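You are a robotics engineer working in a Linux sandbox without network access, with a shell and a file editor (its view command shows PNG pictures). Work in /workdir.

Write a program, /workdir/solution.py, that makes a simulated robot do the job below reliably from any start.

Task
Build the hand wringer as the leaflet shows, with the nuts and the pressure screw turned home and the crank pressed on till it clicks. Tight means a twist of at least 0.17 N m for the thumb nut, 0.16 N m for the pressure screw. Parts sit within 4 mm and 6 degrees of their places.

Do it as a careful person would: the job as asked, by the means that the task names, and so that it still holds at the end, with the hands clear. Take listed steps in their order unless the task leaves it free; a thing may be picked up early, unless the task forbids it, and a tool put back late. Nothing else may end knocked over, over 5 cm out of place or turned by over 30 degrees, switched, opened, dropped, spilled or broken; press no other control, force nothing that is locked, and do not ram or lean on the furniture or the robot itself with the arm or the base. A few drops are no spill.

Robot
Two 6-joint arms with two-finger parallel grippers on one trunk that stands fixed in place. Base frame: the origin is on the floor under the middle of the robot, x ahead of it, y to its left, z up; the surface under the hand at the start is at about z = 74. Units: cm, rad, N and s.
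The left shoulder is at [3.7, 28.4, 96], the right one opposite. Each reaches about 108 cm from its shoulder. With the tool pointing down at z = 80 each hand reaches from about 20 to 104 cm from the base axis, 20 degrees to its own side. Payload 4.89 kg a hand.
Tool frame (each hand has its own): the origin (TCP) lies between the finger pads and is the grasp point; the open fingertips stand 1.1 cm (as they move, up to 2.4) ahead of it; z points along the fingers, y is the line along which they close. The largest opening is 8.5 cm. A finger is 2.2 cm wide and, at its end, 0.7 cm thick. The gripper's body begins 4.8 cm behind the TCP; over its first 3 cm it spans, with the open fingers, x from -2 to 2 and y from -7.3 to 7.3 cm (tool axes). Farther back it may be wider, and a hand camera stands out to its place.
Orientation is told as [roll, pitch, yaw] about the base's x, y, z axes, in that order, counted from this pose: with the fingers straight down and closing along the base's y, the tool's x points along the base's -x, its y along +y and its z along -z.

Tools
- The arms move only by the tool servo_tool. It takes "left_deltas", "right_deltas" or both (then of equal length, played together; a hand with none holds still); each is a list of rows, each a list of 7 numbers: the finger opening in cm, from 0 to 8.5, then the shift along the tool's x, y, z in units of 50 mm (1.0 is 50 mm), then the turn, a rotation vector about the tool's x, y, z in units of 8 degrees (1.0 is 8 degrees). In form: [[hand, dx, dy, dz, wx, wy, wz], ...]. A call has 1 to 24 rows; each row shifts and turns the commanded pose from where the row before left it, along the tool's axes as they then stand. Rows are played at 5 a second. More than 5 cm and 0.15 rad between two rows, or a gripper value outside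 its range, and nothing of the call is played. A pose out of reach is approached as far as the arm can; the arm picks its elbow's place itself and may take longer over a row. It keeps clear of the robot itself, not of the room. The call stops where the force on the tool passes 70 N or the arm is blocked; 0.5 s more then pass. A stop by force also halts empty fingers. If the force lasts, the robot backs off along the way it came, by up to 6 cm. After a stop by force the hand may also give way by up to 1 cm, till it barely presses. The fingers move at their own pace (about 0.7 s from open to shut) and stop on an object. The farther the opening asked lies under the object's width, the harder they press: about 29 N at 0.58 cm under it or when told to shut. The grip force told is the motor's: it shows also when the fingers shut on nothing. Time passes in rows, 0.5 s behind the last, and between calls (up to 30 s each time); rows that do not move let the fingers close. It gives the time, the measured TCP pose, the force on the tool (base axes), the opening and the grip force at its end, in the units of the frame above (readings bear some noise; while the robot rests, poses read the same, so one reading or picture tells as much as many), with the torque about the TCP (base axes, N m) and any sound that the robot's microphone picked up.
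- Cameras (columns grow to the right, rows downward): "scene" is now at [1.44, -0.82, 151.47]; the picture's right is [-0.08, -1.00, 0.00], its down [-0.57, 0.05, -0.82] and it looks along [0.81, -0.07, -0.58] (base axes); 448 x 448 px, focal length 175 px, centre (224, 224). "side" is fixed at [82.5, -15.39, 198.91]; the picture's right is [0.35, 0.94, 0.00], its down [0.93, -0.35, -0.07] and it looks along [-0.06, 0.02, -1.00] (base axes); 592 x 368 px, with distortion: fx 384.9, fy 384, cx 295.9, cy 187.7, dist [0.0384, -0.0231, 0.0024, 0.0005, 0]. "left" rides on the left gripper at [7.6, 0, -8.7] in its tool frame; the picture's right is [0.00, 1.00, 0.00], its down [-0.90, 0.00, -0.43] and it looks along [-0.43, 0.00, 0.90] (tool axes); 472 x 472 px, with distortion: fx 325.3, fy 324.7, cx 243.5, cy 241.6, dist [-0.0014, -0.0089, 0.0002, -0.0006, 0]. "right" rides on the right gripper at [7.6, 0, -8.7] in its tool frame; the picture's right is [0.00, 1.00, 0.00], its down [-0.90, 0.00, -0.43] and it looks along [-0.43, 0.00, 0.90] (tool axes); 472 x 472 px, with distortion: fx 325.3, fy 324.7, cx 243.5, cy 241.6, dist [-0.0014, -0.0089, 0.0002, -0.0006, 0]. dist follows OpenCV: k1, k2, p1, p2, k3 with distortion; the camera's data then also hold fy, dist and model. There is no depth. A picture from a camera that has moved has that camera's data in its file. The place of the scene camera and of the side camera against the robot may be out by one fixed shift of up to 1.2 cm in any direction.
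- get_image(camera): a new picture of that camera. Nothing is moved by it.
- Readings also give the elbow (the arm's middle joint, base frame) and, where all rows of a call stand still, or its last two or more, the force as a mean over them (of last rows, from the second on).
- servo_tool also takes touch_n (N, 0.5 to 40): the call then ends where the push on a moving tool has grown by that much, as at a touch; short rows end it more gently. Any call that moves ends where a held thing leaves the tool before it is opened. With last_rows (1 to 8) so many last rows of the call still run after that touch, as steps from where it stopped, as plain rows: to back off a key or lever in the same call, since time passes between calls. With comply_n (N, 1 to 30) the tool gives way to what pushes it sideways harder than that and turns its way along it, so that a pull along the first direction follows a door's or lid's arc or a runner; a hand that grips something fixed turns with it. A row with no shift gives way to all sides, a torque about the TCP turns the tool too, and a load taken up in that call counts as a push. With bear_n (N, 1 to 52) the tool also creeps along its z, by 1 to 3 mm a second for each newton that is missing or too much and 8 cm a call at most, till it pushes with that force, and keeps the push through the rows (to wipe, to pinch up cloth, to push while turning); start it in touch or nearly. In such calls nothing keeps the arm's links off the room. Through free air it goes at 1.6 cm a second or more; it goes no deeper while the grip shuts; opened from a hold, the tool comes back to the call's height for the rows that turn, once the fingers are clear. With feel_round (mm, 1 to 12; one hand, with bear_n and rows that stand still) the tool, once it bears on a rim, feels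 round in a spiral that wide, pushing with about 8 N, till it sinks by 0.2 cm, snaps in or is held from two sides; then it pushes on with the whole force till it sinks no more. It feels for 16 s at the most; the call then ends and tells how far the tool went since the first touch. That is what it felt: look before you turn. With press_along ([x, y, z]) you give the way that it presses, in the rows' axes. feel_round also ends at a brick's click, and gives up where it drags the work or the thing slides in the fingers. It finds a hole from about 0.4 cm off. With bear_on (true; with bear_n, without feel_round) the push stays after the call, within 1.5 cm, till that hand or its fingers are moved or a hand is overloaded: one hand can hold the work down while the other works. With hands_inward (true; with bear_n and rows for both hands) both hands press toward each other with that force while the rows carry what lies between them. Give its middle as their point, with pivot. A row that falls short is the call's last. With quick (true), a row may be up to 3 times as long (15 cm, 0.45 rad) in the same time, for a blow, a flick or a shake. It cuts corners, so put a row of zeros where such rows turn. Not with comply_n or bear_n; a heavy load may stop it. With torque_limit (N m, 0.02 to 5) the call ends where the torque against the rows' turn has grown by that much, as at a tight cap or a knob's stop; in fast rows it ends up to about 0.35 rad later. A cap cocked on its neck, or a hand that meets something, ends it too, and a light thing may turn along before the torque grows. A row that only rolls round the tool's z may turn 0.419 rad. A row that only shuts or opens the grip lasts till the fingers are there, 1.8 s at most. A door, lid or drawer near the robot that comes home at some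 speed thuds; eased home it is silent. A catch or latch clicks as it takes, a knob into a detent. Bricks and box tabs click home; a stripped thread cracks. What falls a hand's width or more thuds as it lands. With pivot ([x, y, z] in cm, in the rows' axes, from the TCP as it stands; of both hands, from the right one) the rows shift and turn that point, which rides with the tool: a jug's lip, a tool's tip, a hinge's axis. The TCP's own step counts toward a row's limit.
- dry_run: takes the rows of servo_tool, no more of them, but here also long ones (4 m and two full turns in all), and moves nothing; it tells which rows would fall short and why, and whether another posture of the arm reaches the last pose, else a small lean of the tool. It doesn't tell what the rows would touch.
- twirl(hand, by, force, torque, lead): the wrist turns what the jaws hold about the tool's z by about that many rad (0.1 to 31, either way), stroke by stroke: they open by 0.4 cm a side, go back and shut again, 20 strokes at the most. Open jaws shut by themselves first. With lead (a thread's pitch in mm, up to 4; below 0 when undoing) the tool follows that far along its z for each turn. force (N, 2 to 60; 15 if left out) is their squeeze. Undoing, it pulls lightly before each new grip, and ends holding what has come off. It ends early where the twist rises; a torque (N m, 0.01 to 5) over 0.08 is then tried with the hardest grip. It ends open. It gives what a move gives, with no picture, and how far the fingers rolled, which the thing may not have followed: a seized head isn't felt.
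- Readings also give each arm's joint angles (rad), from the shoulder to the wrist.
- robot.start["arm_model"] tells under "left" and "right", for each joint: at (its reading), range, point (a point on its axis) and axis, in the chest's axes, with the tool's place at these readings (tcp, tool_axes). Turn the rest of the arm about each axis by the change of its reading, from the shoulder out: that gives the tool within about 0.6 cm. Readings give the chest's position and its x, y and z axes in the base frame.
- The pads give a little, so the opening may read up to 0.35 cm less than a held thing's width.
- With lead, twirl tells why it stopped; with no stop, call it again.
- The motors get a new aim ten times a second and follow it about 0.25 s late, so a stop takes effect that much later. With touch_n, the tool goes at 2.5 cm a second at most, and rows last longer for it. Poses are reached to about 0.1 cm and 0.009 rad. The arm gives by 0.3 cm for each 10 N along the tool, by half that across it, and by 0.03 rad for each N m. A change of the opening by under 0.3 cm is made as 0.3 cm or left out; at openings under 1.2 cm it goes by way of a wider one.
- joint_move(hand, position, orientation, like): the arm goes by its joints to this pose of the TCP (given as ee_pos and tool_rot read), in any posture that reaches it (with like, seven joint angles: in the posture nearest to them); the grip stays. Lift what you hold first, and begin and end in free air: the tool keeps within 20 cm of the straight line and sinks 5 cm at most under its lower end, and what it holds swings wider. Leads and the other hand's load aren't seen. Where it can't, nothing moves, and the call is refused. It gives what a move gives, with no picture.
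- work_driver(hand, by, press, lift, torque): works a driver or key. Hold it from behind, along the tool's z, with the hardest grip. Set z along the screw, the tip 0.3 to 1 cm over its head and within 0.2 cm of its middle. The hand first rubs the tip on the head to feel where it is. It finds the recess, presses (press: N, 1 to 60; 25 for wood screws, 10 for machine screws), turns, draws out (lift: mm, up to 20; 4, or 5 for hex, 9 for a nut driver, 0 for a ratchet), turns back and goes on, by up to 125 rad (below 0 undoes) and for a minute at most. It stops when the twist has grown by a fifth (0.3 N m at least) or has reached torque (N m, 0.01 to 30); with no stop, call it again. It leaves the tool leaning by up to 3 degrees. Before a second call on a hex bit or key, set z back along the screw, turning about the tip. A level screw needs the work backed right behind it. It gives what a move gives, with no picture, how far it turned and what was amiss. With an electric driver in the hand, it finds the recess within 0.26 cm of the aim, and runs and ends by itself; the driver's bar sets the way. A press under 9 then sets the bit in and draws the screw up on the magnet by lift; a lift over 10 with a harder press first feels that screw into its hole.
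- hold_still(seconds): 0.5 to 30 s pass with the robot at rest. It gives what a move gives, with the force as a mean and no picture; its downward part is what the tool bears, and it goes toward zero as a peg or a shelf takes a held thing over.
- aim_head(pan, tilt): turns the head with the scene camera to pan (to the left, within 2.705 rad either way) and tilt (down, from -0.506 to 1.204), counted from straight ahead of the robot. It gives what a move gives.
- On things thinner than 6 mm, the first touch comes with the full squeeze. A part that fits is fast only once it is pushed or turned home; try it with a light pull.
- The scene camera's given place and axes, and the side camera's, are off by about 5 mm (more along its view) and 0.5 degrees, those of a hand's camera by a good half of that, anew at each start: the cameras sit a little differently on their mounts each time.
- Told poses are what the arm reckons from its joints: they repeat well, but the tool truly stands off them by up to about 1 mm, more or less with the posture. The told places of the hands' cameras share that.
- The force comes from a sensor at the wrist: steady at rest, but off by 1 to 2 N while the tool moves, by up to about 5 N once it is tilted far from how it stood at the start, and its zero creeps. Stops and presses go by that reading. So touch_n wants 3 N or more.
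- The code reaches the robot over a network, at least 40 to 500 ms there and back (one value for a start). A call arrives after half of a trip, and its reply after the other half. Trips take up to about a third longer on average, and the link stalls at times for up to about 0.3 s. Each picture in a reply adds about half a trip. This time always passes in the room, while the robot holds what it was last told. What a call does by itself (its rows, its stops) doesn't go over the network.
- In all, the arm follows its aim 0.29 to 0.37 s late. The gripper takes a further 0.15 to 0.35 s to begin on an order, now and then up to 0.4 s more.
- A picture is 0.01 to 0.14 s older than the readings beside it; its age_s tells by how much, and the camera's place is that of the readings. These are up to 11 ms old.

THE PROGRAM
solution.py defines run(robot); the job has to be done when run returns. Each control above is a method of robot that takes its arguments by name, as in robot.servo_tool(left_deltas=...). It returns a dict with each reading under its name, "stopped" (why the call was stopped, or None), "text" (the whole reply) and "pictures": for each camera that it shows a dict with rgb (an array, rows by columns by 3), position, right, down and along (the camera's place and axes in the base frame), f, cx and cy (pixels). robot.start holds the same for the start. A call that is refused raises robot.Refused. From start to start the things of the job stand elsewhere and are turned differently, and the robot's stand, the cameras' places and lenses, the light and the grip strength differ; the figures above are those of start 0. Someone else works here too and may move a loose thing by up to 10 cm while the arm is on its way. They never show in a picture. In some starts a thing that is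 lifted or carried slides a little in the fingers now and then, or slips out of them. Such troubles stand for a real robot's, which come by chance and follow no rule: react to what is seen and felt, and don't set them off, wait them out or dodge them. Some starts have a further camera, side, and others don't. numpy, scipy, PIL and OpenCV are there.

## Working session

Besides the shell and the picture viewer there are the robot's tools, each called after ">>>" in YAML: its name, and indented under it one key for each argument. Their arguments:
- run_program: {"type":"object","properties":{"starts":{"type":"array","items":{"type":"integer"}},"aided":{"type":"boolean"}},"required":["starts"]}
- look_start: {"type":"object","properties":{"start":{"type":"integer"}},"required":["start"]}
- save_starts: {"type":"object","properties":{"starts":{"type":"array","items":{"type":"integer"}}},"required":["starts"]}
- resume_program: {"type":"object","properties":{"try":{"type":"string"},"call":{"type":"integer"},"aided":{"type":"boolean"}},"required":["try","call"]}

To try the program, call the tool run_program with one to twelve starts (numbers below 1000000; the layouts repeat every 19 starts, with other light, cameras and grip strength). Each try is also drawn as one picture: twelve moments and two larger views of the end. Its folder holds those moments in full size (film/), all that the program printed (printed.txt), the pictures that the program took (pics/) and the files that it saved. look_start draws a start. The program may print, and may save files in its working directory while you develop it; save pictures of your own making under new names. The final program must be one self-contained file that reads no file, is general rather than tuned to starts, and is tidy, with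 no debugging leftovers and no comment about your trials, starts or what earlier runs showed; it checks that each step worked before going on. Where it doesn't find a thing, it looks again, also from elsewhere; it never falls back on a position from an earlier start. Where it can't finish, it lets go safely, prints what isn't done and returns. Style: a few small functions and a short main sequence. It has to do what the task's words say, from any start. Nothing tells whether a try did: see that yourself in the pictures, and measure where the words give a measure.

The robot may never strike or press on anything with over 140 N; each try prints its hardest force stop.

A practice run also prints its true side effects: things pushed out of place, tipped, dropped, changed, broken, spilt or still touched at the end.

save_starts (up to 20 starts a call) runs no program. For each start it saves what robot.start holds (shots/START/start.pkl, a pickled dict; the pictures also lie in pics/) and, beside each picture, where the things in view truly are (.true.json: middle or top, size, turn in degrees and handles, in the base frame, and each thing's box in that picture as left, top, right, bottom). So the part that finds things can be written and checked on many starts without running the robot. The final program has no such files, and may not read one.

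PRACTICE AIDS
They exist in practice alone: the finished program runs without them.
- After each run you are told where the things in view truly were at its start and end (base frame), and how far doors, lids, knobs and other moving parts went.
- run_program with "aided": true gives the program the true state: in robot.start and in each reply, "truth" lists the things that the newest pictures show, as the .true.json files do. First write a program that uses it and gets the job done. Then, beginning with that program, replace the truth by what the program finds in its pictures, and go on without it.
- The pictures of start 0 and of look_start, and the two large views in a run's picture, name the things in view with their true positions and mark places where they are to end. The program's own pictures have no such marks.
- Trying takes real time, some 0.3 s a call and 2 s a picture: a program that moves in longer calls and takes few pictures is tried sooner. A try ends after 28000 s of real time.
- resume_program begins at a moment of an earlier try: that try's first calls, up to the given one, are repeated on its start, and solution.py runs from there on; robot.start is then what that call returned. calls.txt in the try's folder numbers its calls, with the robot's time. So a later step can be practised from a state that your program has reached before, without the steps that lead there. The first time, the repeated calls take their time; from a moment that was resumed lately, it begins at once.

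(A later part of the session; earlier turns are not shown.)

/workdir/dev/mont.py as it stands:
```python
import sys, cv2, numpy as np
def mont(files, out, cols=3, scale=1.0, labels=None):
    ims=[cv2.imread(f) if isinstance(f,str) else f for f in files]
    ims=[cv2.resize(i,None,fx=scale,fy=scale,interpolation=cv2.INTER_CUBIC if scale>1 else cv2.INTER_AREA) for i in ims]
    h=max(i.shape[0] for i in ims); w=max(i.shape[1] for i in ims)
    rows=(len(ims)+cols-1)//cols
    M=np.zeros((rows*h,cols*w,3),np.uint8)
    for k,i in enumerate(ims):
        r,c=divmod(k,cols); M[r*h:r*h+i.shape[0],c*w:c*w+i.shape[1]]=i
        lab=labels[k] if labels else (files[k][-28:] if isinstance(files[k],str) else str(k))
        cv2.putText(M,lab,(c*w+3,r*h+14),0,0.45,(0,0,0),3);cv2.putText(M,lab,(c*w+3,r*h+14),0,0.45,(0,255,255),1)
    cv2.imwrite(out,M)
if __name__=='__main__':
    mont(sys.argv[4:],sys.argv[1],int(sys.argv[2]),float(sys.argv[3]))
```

View /workdir/dev/tmp/a.png

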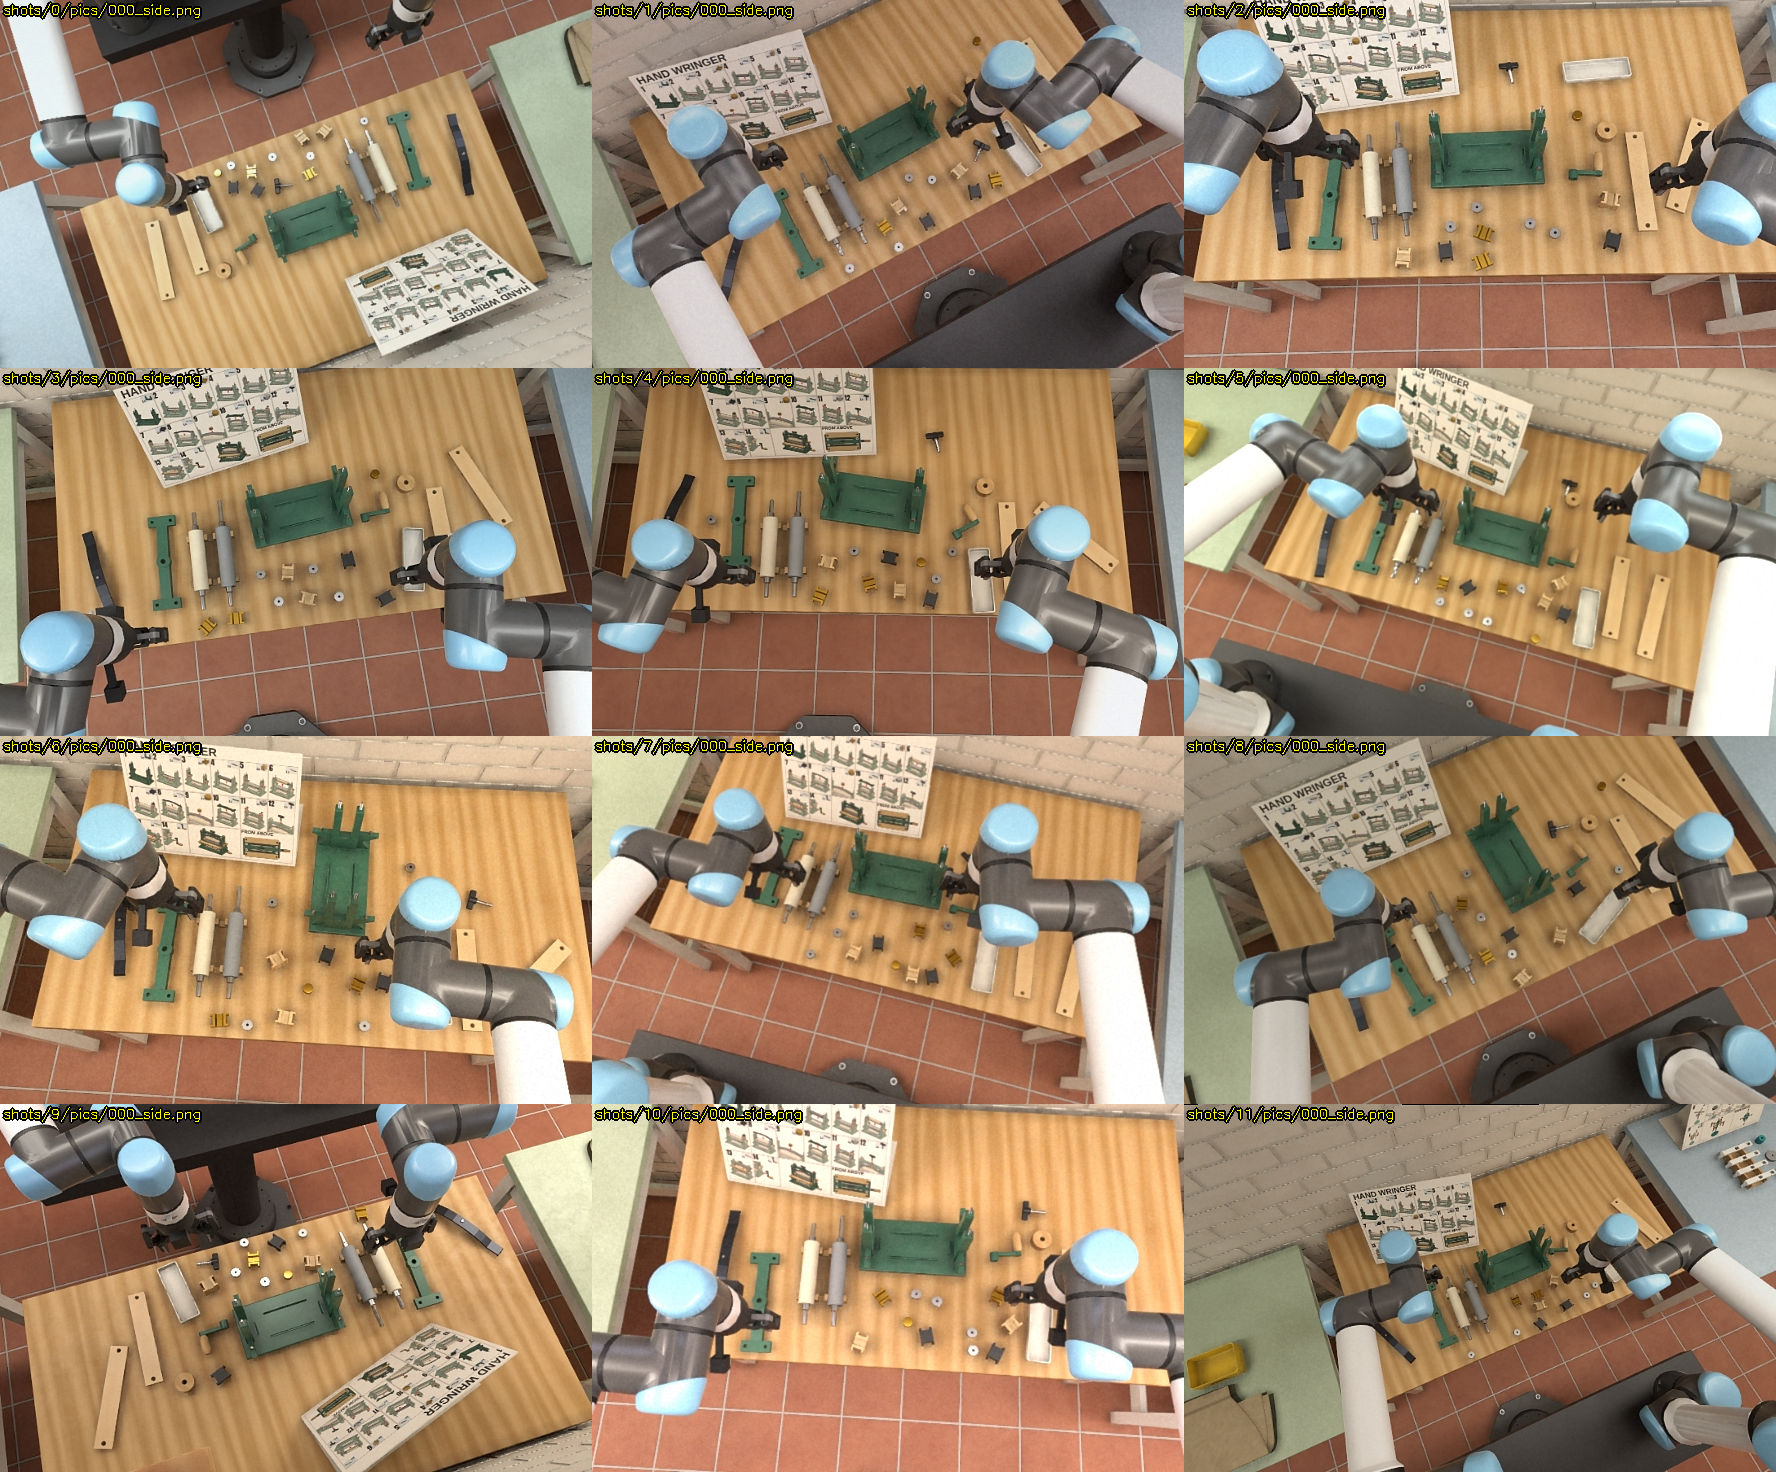

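```bash
cd /workdir; cat > solution.py <<'E'
import numpy as np, os, sys, time
from scipy.spatial.transform import Rotation as Rot
R0=np.diag([-1.,1,-1])
def rot(rpy): return Rot.from_euler('xyz',rpy).as_matrix()@R0
class Bot:
    def __init__(s,robot):
        s.r=robot; s.last=robot.start
        s.p={h:np.array(s.last[h+'_ee_pos'],float) for h in('left','right')}
        s.R={h:rot(s.last[h+'_tool_rot']) for h in('left','right')}
    def go(s,h,p,R,g=8.5):
        p=np.array(p,float)
        p0,Ra=np.array(s.last[h+'_ee_pos']),rot(s.last[h+'_tool_rot'])
        rv=Rot.from_matrix(Ra.T@R).as_rotvec()
        n=int(max(1,np.ceil(np.linalg.norm(p-p0)/4.5),np.ceil(np.linalg.norm(rv)/0.14)))
        rows=[]
        for i in range(n):
            Ri=Ra@Rot.from_rotvec(rv*i/n).as_matrix()
            rows.append([g,*(Ri.T@(p-p0)/n/5),*(rv/n/np.radians(8))])
        for k in range(0,n,24):
            s.last=s.r.servo_tool(**{h+'_deltas':[list(map(float,r)) for r in rows[k:k+24]]})
        print(h,'want',p,'got',s.last[h+'_ee_pos'],s.last[h+'_tool_rot'],s.last['stopped'],list(s.last.get('pictures',{})))
def run(robot):
    print(os.getcwd(),os.listdir('.'),sys.version, os.path.exists('/workdir/dev'),__file__)
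    print([a for a in dir(robot) if not a.startswith('_')])
    print(robot.start.keys())
    b=Bot(robot)
    b.go('left',[75,20,105],rot([0,-0.4,0]))
    print(b.last['text'])
    r=robot.get_image(camera='left'); print(r.keys(), r['text'])
    print(r.get('truth'))
    for y in (30,20,10):
        b.go('left',[90,y,103],rot([0,-0.3,0]))
        robot.get_image(camera='left')
    robot.get_image(camera='side')
E
```

```text
(no output)
```

>>> run_program:
  starts: [0]
  aided: true

```text
start 0: the program ran to its end; ended at 8 s after 9 calls; force stops 0; side effects: none; picture: runs/002_start0/film.png
truly, at the start (base frame, cm): wringer frame middle [87.9, -12.1, 84.9], turned -91.0 degrees; drip pan middle [71.1, -41.9, 74.9], turned 5.0 degrees; bronze bearing middle [73.0, -7.0, 74.9], turned -173.0 degrees; bronze bearing middle [65.8, -24.2, 74.9], turned -106.0 degrees; middle bearing middle [61.4, -5.5, 75.9], turned -72.0 degrees; middle bearing middle [61.9, 2.1, 75.9], turned -150.0 degrees; top bearing middle [72.2, -24.5, 75.1], turned -142.0 degrees; top bearing middle [68.6, -31.4, 75.1], turned 71.0 degrees; drive roller middle [80.9, 7.9, 76.7], turned 92.0 degrees; top roller middle [79.4, 14.9, 76.7], turned -88.0 degrees; leaf spring middle [83.9, 40.6, 75.6], turned 171.0 degrees; thrust cup middle [62.5, -34.6, 74.7], turned -179.0 degrees; top bridge middle [77.0, 25.6, 75.0], turned -4.0 degrees; feed board middle [78.3, -49.4, 74.5], turned -1.0 degrees; feed board middle [82.2, -60.9, 74.5], turned 173.0 degrees; thumb nut middle [67.7, -4.8, 74.7], turned -39.0 degrees
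truly, at the end (base frame, cm): wringer frame middle [87.9, -12.1, 84.9], turned -91.0 degrees; drip pan middle [71.1, -41.9, 74.9], turned 5.0 degrees; bronze bearing middle [73.0, -7.0, 74.9], turned -173.0 degrees; bronze bearing middle [65.8, -24.2, 74.9], turned -106.0 degrees; middle bearing middle [61.4, -5.5, 75.9], turned -72.0 degrees; middle bearing middle [61.9, 2.1, 75.9], turned -150.0 degrees; top bearing middle [72.2, -24.5, 75.1], turned -142.0 degrees; top bearing middle [68.6, -31.4, 75.1], turned 71.0 degrees; drive roller middle [80.9, 7.9, 76.7], turned 92.0 degrees; top roller middle [79.4, 14.9, 76.7], turned -88.0 degrees; leaf spring middle [83.9, 40.6, 75.6], turned 171.0 degrees; thrust cup middle [62.5, -34.6, 74.7], turned -179.0 degrees; top bridge middle [77.0, 25.6, 75.0], turned -4.0 degrees; feed board middle [78.3, -49.4, 74.5], turned -1.0 degrees; feed board middle [82.2, -60.9, 74.5], turned 173.0 degrees; thumb nut middle [67.7, -4.8, 74.7], turned -39.0 degrees
]]
head pan, tilt: [-0.08, 0.614]
dict_keys(['stopped', 'text', 'taken', 'truth', 'pictures']) taken
[{'name': 'wringer frame', 'centre': [87.9, -12.1, 84.9], 'size': [27.0, 16.6, 21.8], 'yaw': -91.0, 'tilt': 0, 'foot_top_z': [74.0, 95.8]}, {'name': 'drip pan', 'centre': [71.1, -41.9, 74.9], 'size': [17.0, 5.6, 1.8], 'yaw': 5.0, 'tilt': 0, 'foot_top_z': [74.0, 75.8]}, {'name': 'bronze bearing', 'centre': [73.0, -7.0, 74.9], 'size': [2.9, 4.2, 1.8], 'yaw': -173.0, 'tilt': 0, 'foot_top_z': [74.0, 75.8]}, {'name': 'bronze bearing', 'centre': [65.8, -24.2, 74.9], 'size': [2.9, 4.2, 1.8], 'yaw': -106.0, 'tilt': 0, 'foot_top_z': [74.0, 75.8]}, {'name': 'middle bearing', 'centre': [61.4, -5.5, 75.9], 'size': [2.9, 4.2, 3.8], 'yaw': -72.0, 'tilt': 0, 'foot_top_z': [74.0, 77.8]},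 {'name': 'middle bearing', 'centre': [61.9, 2.1, 75.9], 'size': [2.9, 4.2, 3.8], 'yaw': -150.0, 'tilt': 0, 'foot_top_z': [74.0, 77.8]}, {'name': 'top bearing', 'centre': [72.2, -24.5, 75.1], 'size': [2.9, 4.2, 2.2], 'yaw': -142.0, 'tilt': 0, 'foot_top_z': [74.0, 76.2]}, {'name': 'top bearing', 'centre': [68.6, -31.4, 75.1], 'size': [2.9, 4.2, 2.2], 'yaw': 71.0, 'tilt': 0, 'foot_top_z': [74.0, 76.2]}, {'name': 'drive roller', 'centre': [80.9, 7.9, 76.7], 'size': [3.8, 3.8, 28.7], 'yaw': 92.0, 'tilt': 90, 'foot_top_z': [74.7, 78.6]}, {'name': 'top roller', 'centre': [79.4, 14.9, 76.7], 'size': [3.8, 3.8, 26.2], 'yaw': -88.0, 'tilt': 90, 'foot_top_z': [74.7, 78.6]}, {'name': 'leaf spring', 'centre': [83.9, 40.6, 75.6], 'size': [26.8, 2.6, 3.2], 'yaw': 171.0, 'tilt': 0, 'foot_top_z': [74.0, 77.2]}, {'name': 'thrust cup', 'centre': [62.5, -34.6, 74.7], 'size': [2.4, 2.4, 1.4], 'yaw': -179.0, 'tilt': 0, 'foot_top_z': [74.0, 75.4]}, {'name': 'top bridge', 'centre': [77.0, 25.6, 75.0], 'size': [25.2, 7.2, 2.0], 'yaw': -4.0, 'tilt': 0, 'foot_top_z': [74.0, 76.0]}, {'name': 'feed board', 'centre': [78.3, -49.4, 74.5], 'size': [24.8, 4.4, 1.1], 'yaw': -1.0, 'tilt': 0, 'foot_top_z': [74.0, 75.1]}, {'name': 'feed board', 'centre': [82.2, -60.9, 74.5], 'size': [24.8, 4.4, 1.1], 'yaw': 173.0, 'tilt': 0, 'foot_top_z': [74.0, 75.1]}, {'name': 'thumb nut', 'centre': [67.7, -4.8, 74.7], 'size': [2.5, 2.5, 1.5], 'yaw': -39.0, 'tilt': 0, 'foot_top_z': [74.0, 75.5]}]
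left want [ 90.  30. 103.] got [89.95, 29.97, 102.99] [-0.002, -0.302, 0.0] None []
left want [ 90.  20. 103.] got [90.07, 20.03, 102.99] [0.002, -0.304, 0.0] None []
left want [ 90.  10. 103.] got [90.02, 10.06, 103.03] [0.0, -0.297, 0.0] None []
```

```bash
cd /workdir; ls -R runs; cat runs/002_start0/printed.txt | cut -c1-400; cat runs/002_start0/calls.txt | cut -c1-200
```

```text
runs:
002_start0

runs/002_start0:
calls.txt
film
film.png
pics
printed.txt
solution.py

runs/002_start0/film:
00_0s.png
01_0s.png
02_0s.png
03_5s.png
04_5s.png
05_5s.png
06_5s.png
07_5s.png
08_5s.png
09_8s.png
10_8s.png
11_8s.png

runs/002_start0/pics:
000_left.json
000_left.png
000_right.json
000_right.png
000_scene.json
000_scene.png
000_side.json
000_side.png
002_left.json
002_left.png
004_left.json
004_left.png
007_left.json
007_left.png
009_left.json
009_left.png
010_side.json
010_side.png
/workdir/runs/002_start0 ['.link', 'solution.py', 'printed.txt', 'pics'] 3.13.15 (main, Aug  5 2026, 12:25:43) [GCC 15.3.0] True solution.py
['Refused', 'start']
dict_keys(['stopped', 'text', 'time_s', 'left_ee_pos', 'left_tool_rot', 'left_wrist_force', 'left_torque', 'left_opening', 'left_grasp_force', 'left_joint angles', 'left_elbow', 'right_ee_pos', 'right_tool_rot', 'right_wrist_force', 'right_torque', 'right_opening', 'right_grasp_force', 'right_joint angles', 'right_elbow', 'chest position', 'chest axes', 'head pan, tilt', 'truth', 'pictures', 'arm_
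left want [ 75.  20. 105.] got [75.01, 20.03, 104.99] [0.0, -0.398, 0.002] None []
time_s: 1.9
left_ee_pos: [75.01, 20.03, 104.99]
left_tool_rot: [0.0, -0.398, 0.002]
left_wrist_force: [-0.1, 0.4, 0.4]
left_torque: [-0.07, -0.02, -0.01]
left_opening: 8.53
left_grasp_force: 0.0
left_joint angles: [0.141, 0.375, 0.0, 1.508, 2.278, 1.625, 0.131]
left_elbow: [21.29, 39.09, 135.5]
right_ee_pos: [68.92, -39.67, 102.07]
right_tool_rot: [-0.002, 0.0, 0.0]
right_wrist_force: [0.2, 0.8, 0.7]
right_torque: [-0.1, 0.03, 0.01]
right_opening: 8.53
right_grasp_force: 0.0
right_joint angles: [-0.176, 0.325, 0.0, 1.503, 1.829, 1.573, -0.178]
right_elbow: [19.5, -43.69, 136.32]
left joints allow a turn about the tool's z of: [3.142, -2.793]
chest position: [0.0, -0.0, 96.0]
chest axes: [[1.0, -0.0001, -0.0001], [0.0001, 1.0, 0.0], [0.0001, 0.0, 1.0]]
head pan, tilt: [-0.08, 0.614]
dict_keys(['stopped', 'text', 'taken', 'truth', 'pictures']) taken
[{'name': 'wringer frame', 'centre': [87.9, -12.1, 84.9], 'size': [27.0, 16.6, 21.8], 'yaw': -91.0, 'tilt': 0, 'foot_top_z': [74.0, 95.8]}, {'name': 'drip pan', 'centre': [71.1, -41.9, 74.9], 'size': [17.0, 5.6, 1.8], 'yaw': 5.0, 'tilt': 0, 'foot_top_z': [74.0, 75.8]}, {'name': 'bronze bearing', 'centre': [73.0, -7.0, 74.9], 'size': [2.9, 4.2, 1.8], 'yaw': -173.0, 'tilt': 0, 'foot_top_z': [74.0, 7
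left want [ 90.  30. 103.] got [89.95, 29.97, 102.99] [-0.002, -0.302, 0.0] None []
left want [ 90.  20. 103.] got [90.07, 20.03, 102.99] [0.002, -0.304, 0.0] None []
left want [ 90.  10. 103.] got [90.02, 10.06, 103.03] [0.0, -0.297, 0.0] None []
1 1.9 s servo_tool
2 2.0 s get_image
3 3.8 s servo_tool
4 3.8 s get_image
5 5.2 s servo_tool
6 5.4 s get_image
7 7.7 s servo_tool
8 7.7 s get_image
9 7.8 s get_image
```

View /workdir/runs/002_start0/film.png

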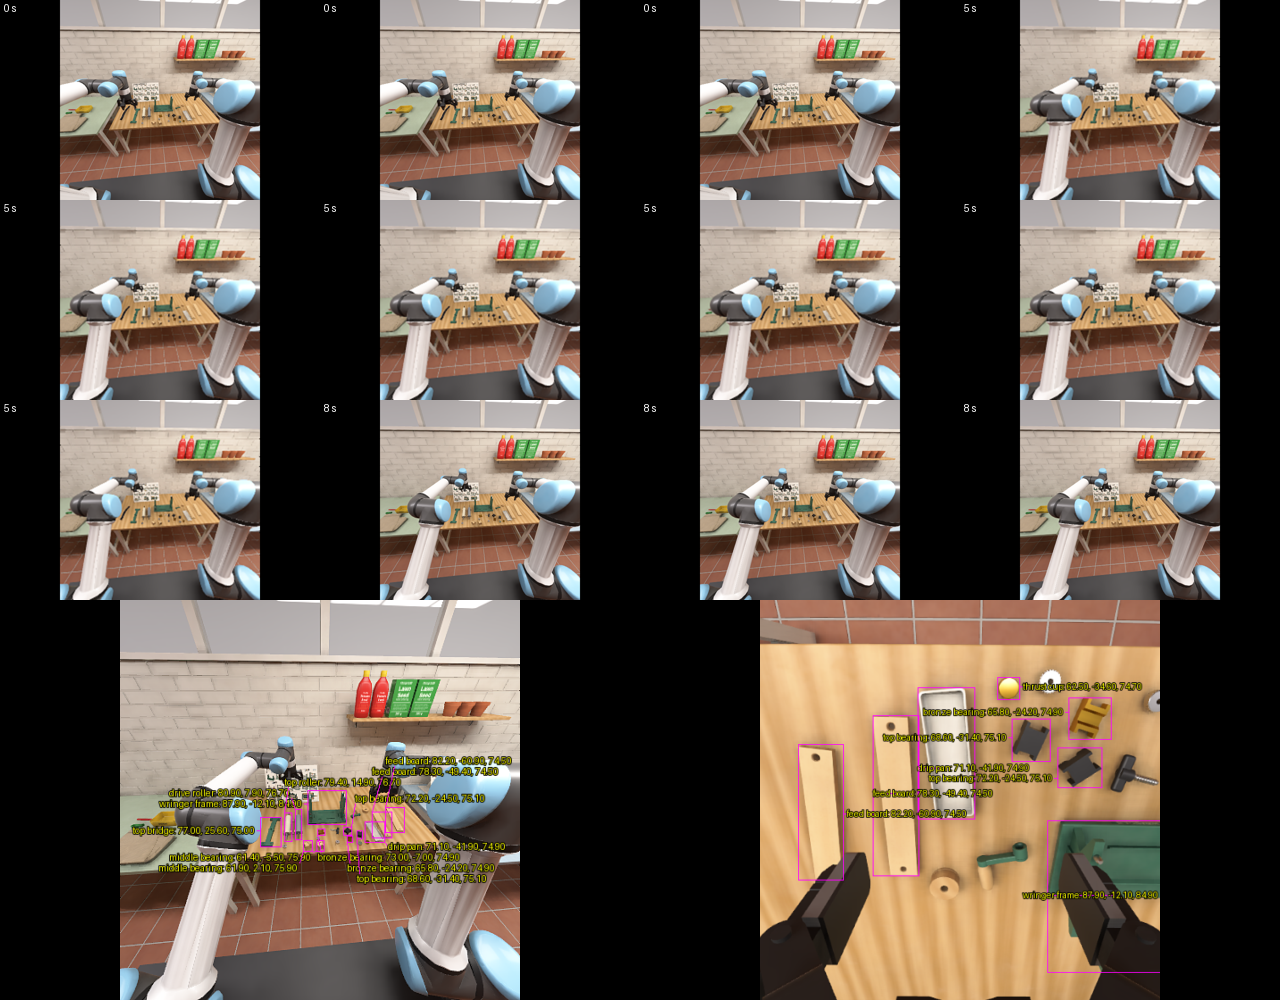

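```bash
cd /workdir; python3 - <<'E'
import cv2,sys
sys.path.insert(0,'dev')
from mont import mont
ims=[cv2.rotate(cv2.imread(f'runs/002_start0/pics/00{i}_left.png'),cv2.ROTATE_180) for i in (2,4,7,9)]
mont(ims,'dev/tmp/a.png',2,2)
E
```

```text
(no output)
```

View /workdir/dev/tmp/a.png

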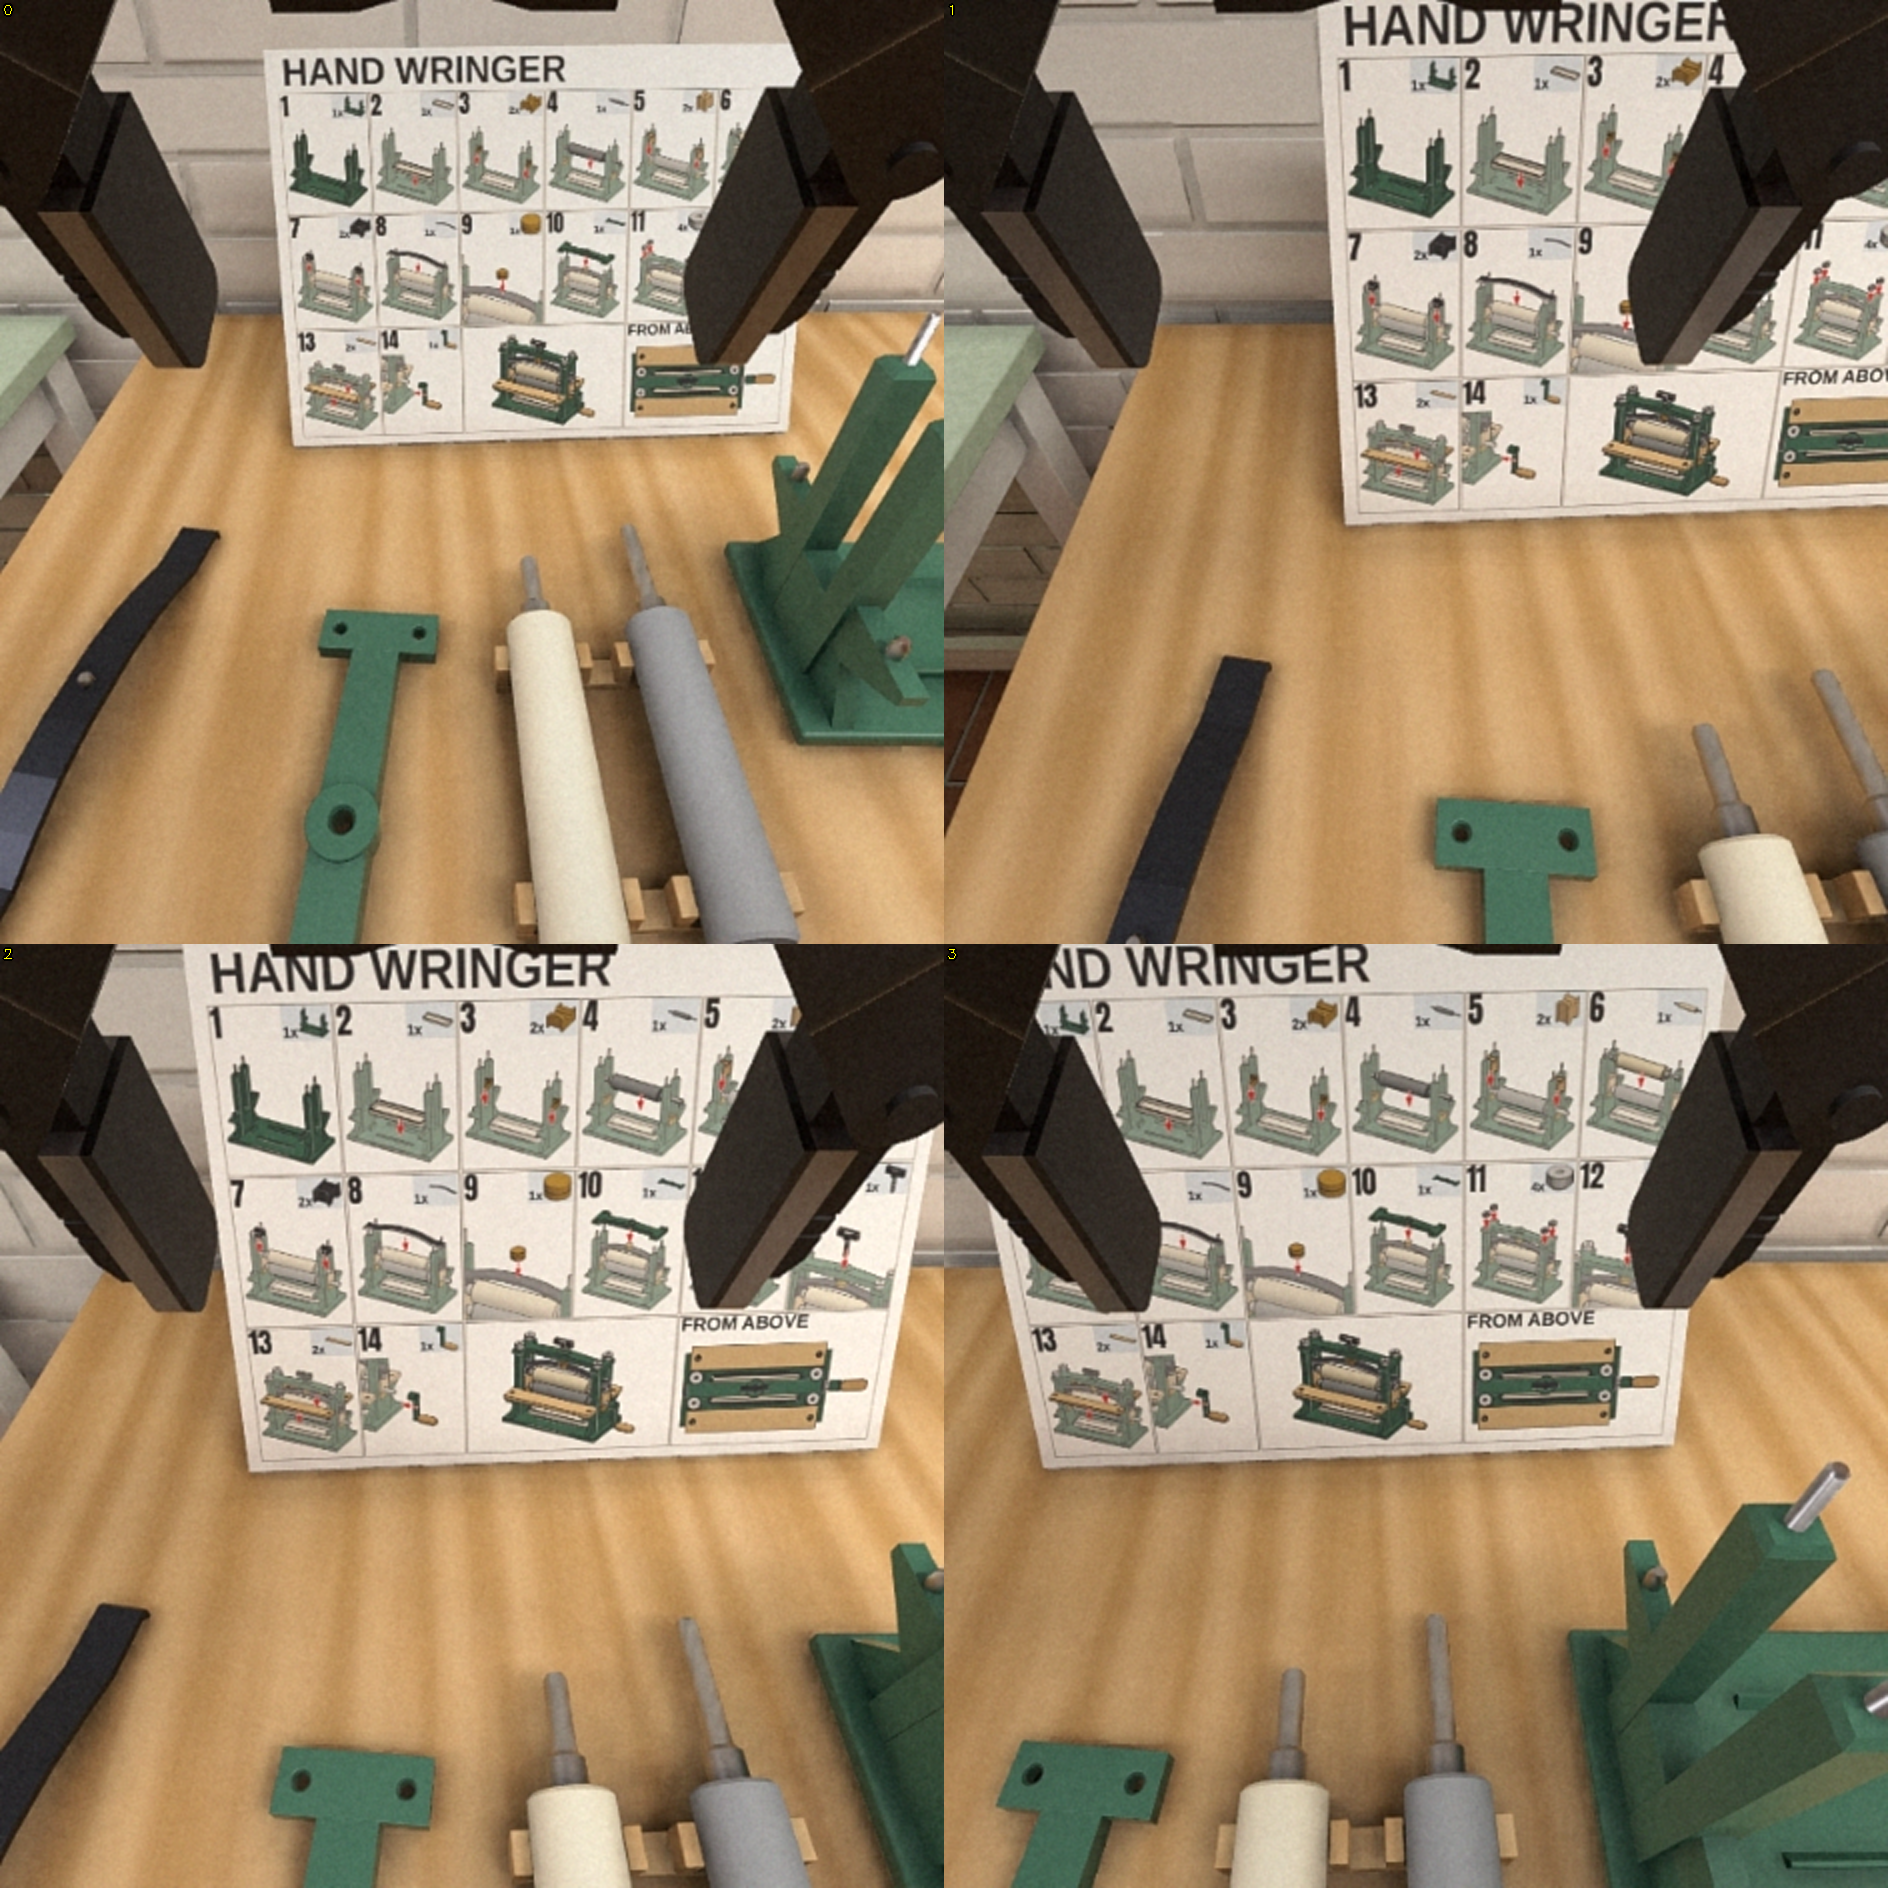

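```bash
cd /workdir; cat > dev/cam.py <<'E'
import json, numpy as np, cv2
class Cam:
    def __init__(s,d,rgb=None):
        s.d=d; s.p=np.array(d['position'],float)
        R=np.array([d['right'],d['down'],d['along']],float)
        u,_,vt=np.linalg.svd(R); s.R=u@vt
        s.K=np.array([[d['f'],0,d['cx']],[0,d.get('fy',d['f']),d['cy']],[0,0,1.]])
        s.dist=np.array(d.get('dist',[0]*5),float); s.rgb=rgb
    @staticmethod
    def load(path):
        path=path.replace('.png','').replace('.json','')
        return Cam(json.load(open(path+'.json')),cv2.imread(path+'.png')[:,:,::-1].copy())
    def proj(s,P):
        P=np.asarray(P,float); q=(P.reshape(-1,3)-s.p)@s.R.T
        return cv2.projectPoints(q,np.zeros(3),np.zeros(3),s.K,s.dist)[0].reshape(P.shape[:-1]+(2,))
    def ray(s,uv):
        uv=np.asarray(uv,float)
        n=cv2.undistortPoints(uv.reshape(-1,1,2),s.K,s.dist).reshape(-1,2)
        d=np.c_[n,np.ones(len(n))]@s.R
        return (d/np.linalg.norm(d,axis=1)[:,None]).reshape(uv.shape[:-1]+(3,))
    def onz(s,uv,z):
        d=s.ray(uv); return s.p+d*((z-s.p[2])/d[...,2])[...,None]
def tri(obs):
    A=np.zeros((3,3));b=np.zeros(3)
    for c,uv in obs:
        d=c.ray(uv);M=np.eye(3)-np.outer(d,d);A+=M;b+=M@c.p
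    P=np.linalg.solve(A,b)
    return P,[float(np.linalg.norm(c.proj(P)-uv).round(2)) for c,uv in obs]
E
python3 - <<'E'
import sys; sys.path.insert(0,'dev')
from cam import *
C=[Cam.load(f'runs/002_start0/pics/00{i}_left') for i in (2,4,7,9)]
def u(x,y): return [471.5-(x%944)/2,471.5-(y%944)/2]
print(tri([(C[0],u(293,446)),(C[1],u(1345,524)),(C[2],u(249,1471)),(C[3],u(1043,1467))]))
print(tri([(C[0],u(789,432)),(C[2],u(878,1448)),(C[3],u(1673,1444))]))
print(tri([(C[0],u(283,108)),(C[1],u(1345,76)),(C[2],u(216,1023))]))
E
```

```text
(array([106.01384467,  33.68391482,  74.78644489]), [0.33, 0.56, 0.27, 0.38])
(array([107.87798825,  -8.33935476,  74.87397808]), [0.37, 0.33, 0.53])
(array([119.11476201,  33.11735956,  97.38865818]), [1.02, 0.78, 0.7])
```

```bash
cd /workdir; python3 - <<'E'
import sys; sys.path.insert(0,'dev')
from cam import *
from mont import mont
ims=[]
for s,off in ((1,(-21.8,14.1,0)),(5,(-21.8,3.3,0)),(9,(-19,15,0)),(18,(-20.7,14.4,0))):
    c=Cam.load(f'shots/{s}/pics/000_side')
    im=c.rgb[:,:,::-1].copy()
    for P in ([106,33.7,74.8],[107.9,-8.3,74.9],[119.1,33.1,97.4]):
        cv2.circle(im,tuple(c.proj(np.add(P,off)).astype(int)),3,(0,0,255),-1)
    ims.append(im)
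mont(ims,'dev/tmp/a.png',2,1.5)
E
```

```text
(no output)
```

View /workdir/dev/tmp/a.png

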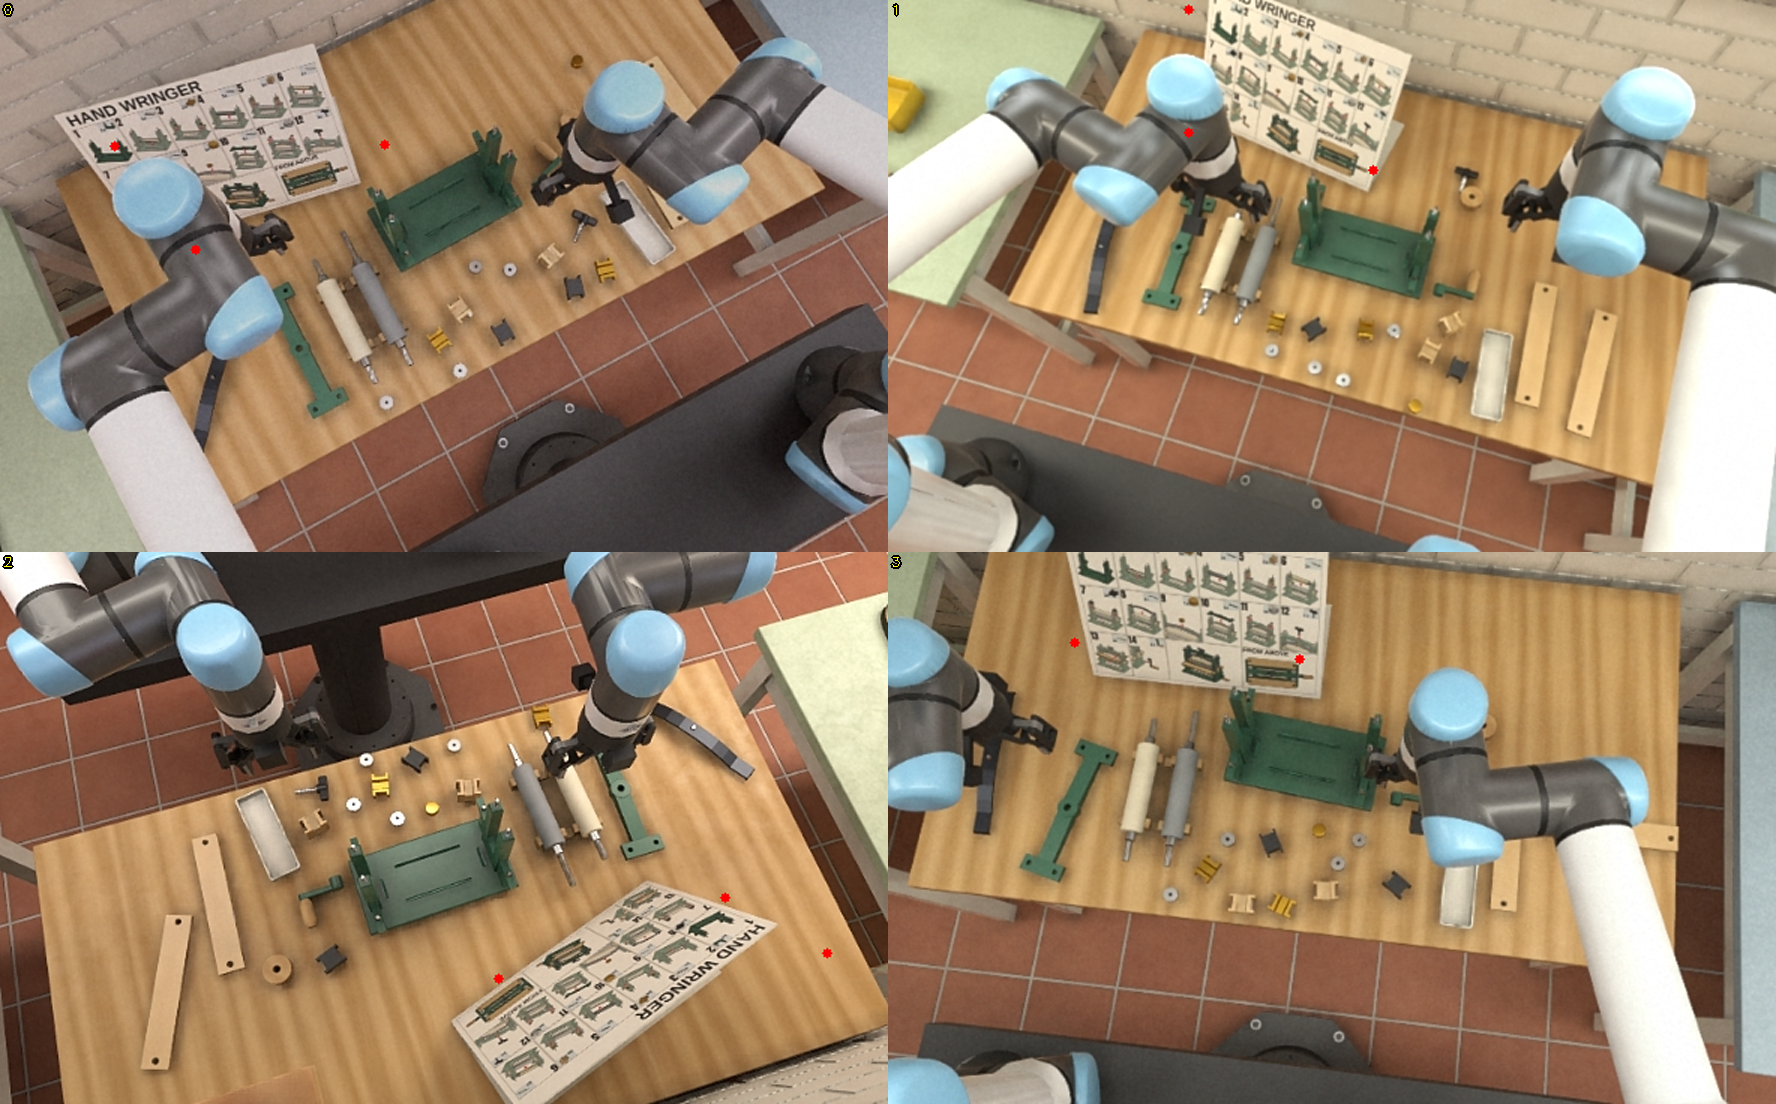

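```bash
cd /workdir; python3 - <<'E'
import sys; sys.path.insert(0,'dev')
from cam import *
c=Cam.load(f'shots/1/pics/000_side')
print(c.onz([358/1.5,183/1.5],74.8),c.onz([55/1.5,114/1.5],100.5),c.onz([316/1.5,45/1.5],100.5))
E
cat > dev/bot.py <<'E'
import numpy as np
from scipy.spatial.transform import Rotation as Rot
R0=np.diag([-1.,1,-1])
def rot(rpy): return Rot.from_euler('xyz',rpy).as_matrix()@R0
CAMP=np.array([7.6,0,-8.7]); CAMR=np.array([[0,1,0],[-0.9022,0,-0.4314],[-0.4314,0,0.9022]])
def look_pose(target,dist,yaw,tilt):
    "camera looks at target from dist; tilt 0 = straight down, >0 looks along +yaw direction"
    R=rot([0,-(tilt-0.4460),yaw])
    along=R@CAMR[2]
    return np.array(target)-dist*along-R@CAMP,R
class Bot:
    def __init__(s,robot):
        s.r=robot; s.last=robot.start
    def pose(s,h): return np.array(s.last[h+'_ee_pos']),rot(s.last[h+'_tool_rot'])
    def go(s,h,p,R=None,g=8.5,step=4.5,**kw):
        p=np.array(p,float)
        p0,Ra=s.pose(h)
        if R is None: R=Ra
        rv=Rot.from_matrix(Ra.T@R).as_rotvec()
        n=int(max(1,np.ceil(np.linalg.norm(p-p0)/step),np.ceil(np.linalg.norm(rv)/0.14)))
        rows=[]
        for i in range(n):
            Ri=Ra@Rot.from_rotvec(rv*i/n).as_matrix()
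            rows.append([g,*(Ri.T@(p-p0)/n/5),*(rv/n/np.radians(8))])
        for k in range(0,n,24):
            s.last=s.r.servo_tool(**{h+'_deltas':[list(map(float,r)) for r in rows[k:k+24]]},**kw)
            if s.last['stopped']: break
        print(h,'want',p.round(2),'got',s.last[h+'_ee_pos'],s.last[h+'_tool_rot'],s.last[h+'_wrist_force'],s.last['stopped'])
    def pic(s,h): return s.r.get_image(camera=h)
E
```

```text
[81.55892339 14.20673997 74.8       ] [104.67148046  52.43132117 100.5       ] [ 96.15853271  10.76337896 100.5       ]
```

```bash
cd /workdir; cat > solution.py <<'E'
import sys; sys.path.insert(0,'/workdir/dev')
from bot import *
def run(robot):
    b=Bot(robot)
    BR=np.array([81.8,13.9,74.8]); ex=np.array([8.5,41.67,0]); ex/=np.linalg.norm(ex)
    fw=np.array([ex[1],-ex[0],0]); yaw=np.arctan2(fw[1],fw[0])
    up=0.5*fw+np.array([0,0,0.866])
    b.go('right',[50,-35,112])
    for v,us in ((22,(37,30.5,24,18,11.5,5)),(14,(5,11.5,18,24,30.5,37)),(7,(37,31,21,9))):
        for u in us:
            p,R=look_pose(BR+u*ex+v*up,17,yaw,np.radians(57 if v>10 else 50))
            b.go('left',p,R); b.pic('left')
E
```

```text
(no output)
```

>>> run_program:
  starts: [1]

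```text
start 1: the program ran to its end; ended at 30 s after 33 calls; force stops 0; side effects: none; picture: runs/003_start1/film.png
truly, at the start (base frame, cm): wringer frame middle [68.6, 2.4, 84.9], turned -88.0 degrees; drip pan middle [48.8, -28.8, 74.9], turned 6.0 degrees; bronze bearing middle [46.5, 15.3, 74.9], turned -83.0 degrees; bronze bearing middle [43.5, -18.8, 74.9], turned -106.0 degrees; middle bearing middle [50.5, -10.5, 75.9], turned -165.0 degrees; middle bearing middle [49.5, 9.3, 75.9], turned -81.0 degrees; top bearing middle [42.2, 4.1, 75.1], turned -89.0 degrees; top bearing middle [43.4, -11.9, 75.1], turned -109.0 degrees; drive roller middle [59.1, 22.0, 76.7], turned 90.0 degrees; top roller middle [57.8, 29.0, 76.7], turned -90.0 degrees; leaf spring middle [59.7, 54.5, 75.6], turned 139.0 degrees; thrust cup middle [83.4, -35.8, 74.7], turned 169.0 degrees; top bridge middle [57.2, 38.8, 75.0], turned 1.0 degrees; feed board middle [56.9, -36.7, 74.5], turned -1.0 degrees; feed board middle [64.4, -49.0, 74.5], turned 4.0 degrees; thumb nut middle [39.7, 14.5, 74.7], turned -106.0 degrees
truly, at the end (base frame, cm): wringer frame middle [68.6, 2.4, 84.9], turned -88.0 degrees; drip pan middle [48.8, -28.8, 74.9], turned 6.0 degrees; bronze bearing middle [46.5, 15.3, 74.9], turned -83.0 degrees; bronze bearing middle [43.5, -18.8, 74.9], turned -106.0 degrees; middle bearing middle [50.5, -10.5, 75.9], turned -165.0 degrees; middle bearing middle [49.5, 9.3, 75.9], turned -81.0 degrees; top bearing middle [42.2, 4.1, 75.1], turned -89.0 degrees; top bearing middle [43.4, -11.9, 75.1], turned -109.0 degrees; drive roller middle [59.1, 22.0, 76.7], turned 90.0 degrees; top roller middle [57.8, 29.0, 76.7], turned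 -90.0 degrees; leaf spring middle [59.7, 54.5, 75.6], turned 139.0 degrees; thrust cup middle [83.4, -35.8, 74.7], turned 169.0 degrees; top bridge middle [57.2, 38.8, 75.0], turned 1.0 degrees; feed board middle [56.9, -36.7, 74.5], turned -1.0 degrees; feed board middle [64.4, -49.0, 74.5], turned 4.0 degrees; thumb nut middle [39.7, 14.5, 74.7], turned -106.0 degrees
right want [ 50. -35. 112.] got [49.95, -35.04, 111.89] [0.002, -0.002, 0.0] [-0.2, 0.1, 0.4] None
left want [96.8  48.6  99.65] got [96.73, 48.58, 99.67] [-0.002, -0.544, -0.199] [-0.9, -1.3, -1.1] None
left want [95.5  42.23 99.65] got [95.53, 42.26, 99.57] [0.002, -0.555, -0.201] [-0.7, -0.5, -1.5] None
left want [94.2  35.86 99.65] got [94.21, 35.9, 99.72] [-0.003, -0.546, -0.206] [0.0, 0.1, -1.4] None
left want [93.01 29.98 99.65] got [93.04, 29.9, 99.6] [0.007, -0.546, -0.201] [0.1, -0.9, -1.6] None
left want [91.71 23.62 99.65] got [91.69, 23.62, 99.75] [-0.004, -0.548, -0.196] [-0.1, -0.1, -1.6] None
left want [90.41 17.25 99.65] got [90.42, 17.3, 99.61] [0.0, -0.557, -0.204] [-0.3, 0.0, -1.3] None
left want [86.49 18.05 92.73] got [86.44, 18.06, 92.71] [-0.005, -0.551, -0.204] [-0.2, -0.2, -1.5] None
left want [87.79 24.42 92.73] got [87.73, 24.4, 92.79] [0.003, -0.546, -0.199] [-0.4, -0.1, -1.5] None
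left want [89.09 30.78 92.73] got [89.09, 30.77, 92.7] [0.003, -0.546, -0.201] [-0.8, -0.9, -1.6] None
left want [90.29 36.66 92.73] got [90.28, 36.67, 92.68] [0.001, -0.546, -0.201] [-0.5, -0.9, -1.8] None
left want [91.58 43.03 92.73] got [91.65, 43.04, 92.69] [-0.007, -0.548, -0.197] [-0.6, -1.1, -1.2] None
left want [92.88 49.4  92.73] got [92.89, 49.42, 92.84] [0.007, -0.553, -0.204] [-0.3, -0.5, -1.7] None
left want [90.17 49.95 87.01] got [90.09, 49.93, 87.0] [0.0, -0.431, -0.201] [-0.5, 0.0, -0.9] None
left want [88.97 44.08 87.01] got [88.98, 44.16, 87.01] [-0.004, -0.423, -0.199] [-0.6, 0.0, -1.9] None
left want [86.97 34.28 87.01] got [86.99, 34.16, 86.95] [0.004, -0.42, -0.204] [-0.3, 0.4, -1.6] None
left want [84.57 22.52 87.01] got [84.55, 22.56, 87.05] [-0.002, -0.431, -0.201] [0.4, -0.6, -1.6] None
```

```bash
cd /workdir; python3 - <<'E'
import cv2,sys,glob
sys.path.insert(0,'dev')
from mont import mont
fs=sorted(glob.glob('runs/003_start1/pics/*_left.png'))[1:]
ims=[cv2.rotate(cv2.imread(f),cv2.ROTATE_180) for f in fs]
c=[i[130:340,130:330] for i in ims]
mont(c[:6],'dev/tmp/a.png',3,3)
mont(c[6:12][::-1],'dev/tmp/b.png',3,3)
mont([i[130:340,90:370] for i in ims[12:]],'dev/tmp/c.png',2,3.3)
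E
```

```text
(no output)
```

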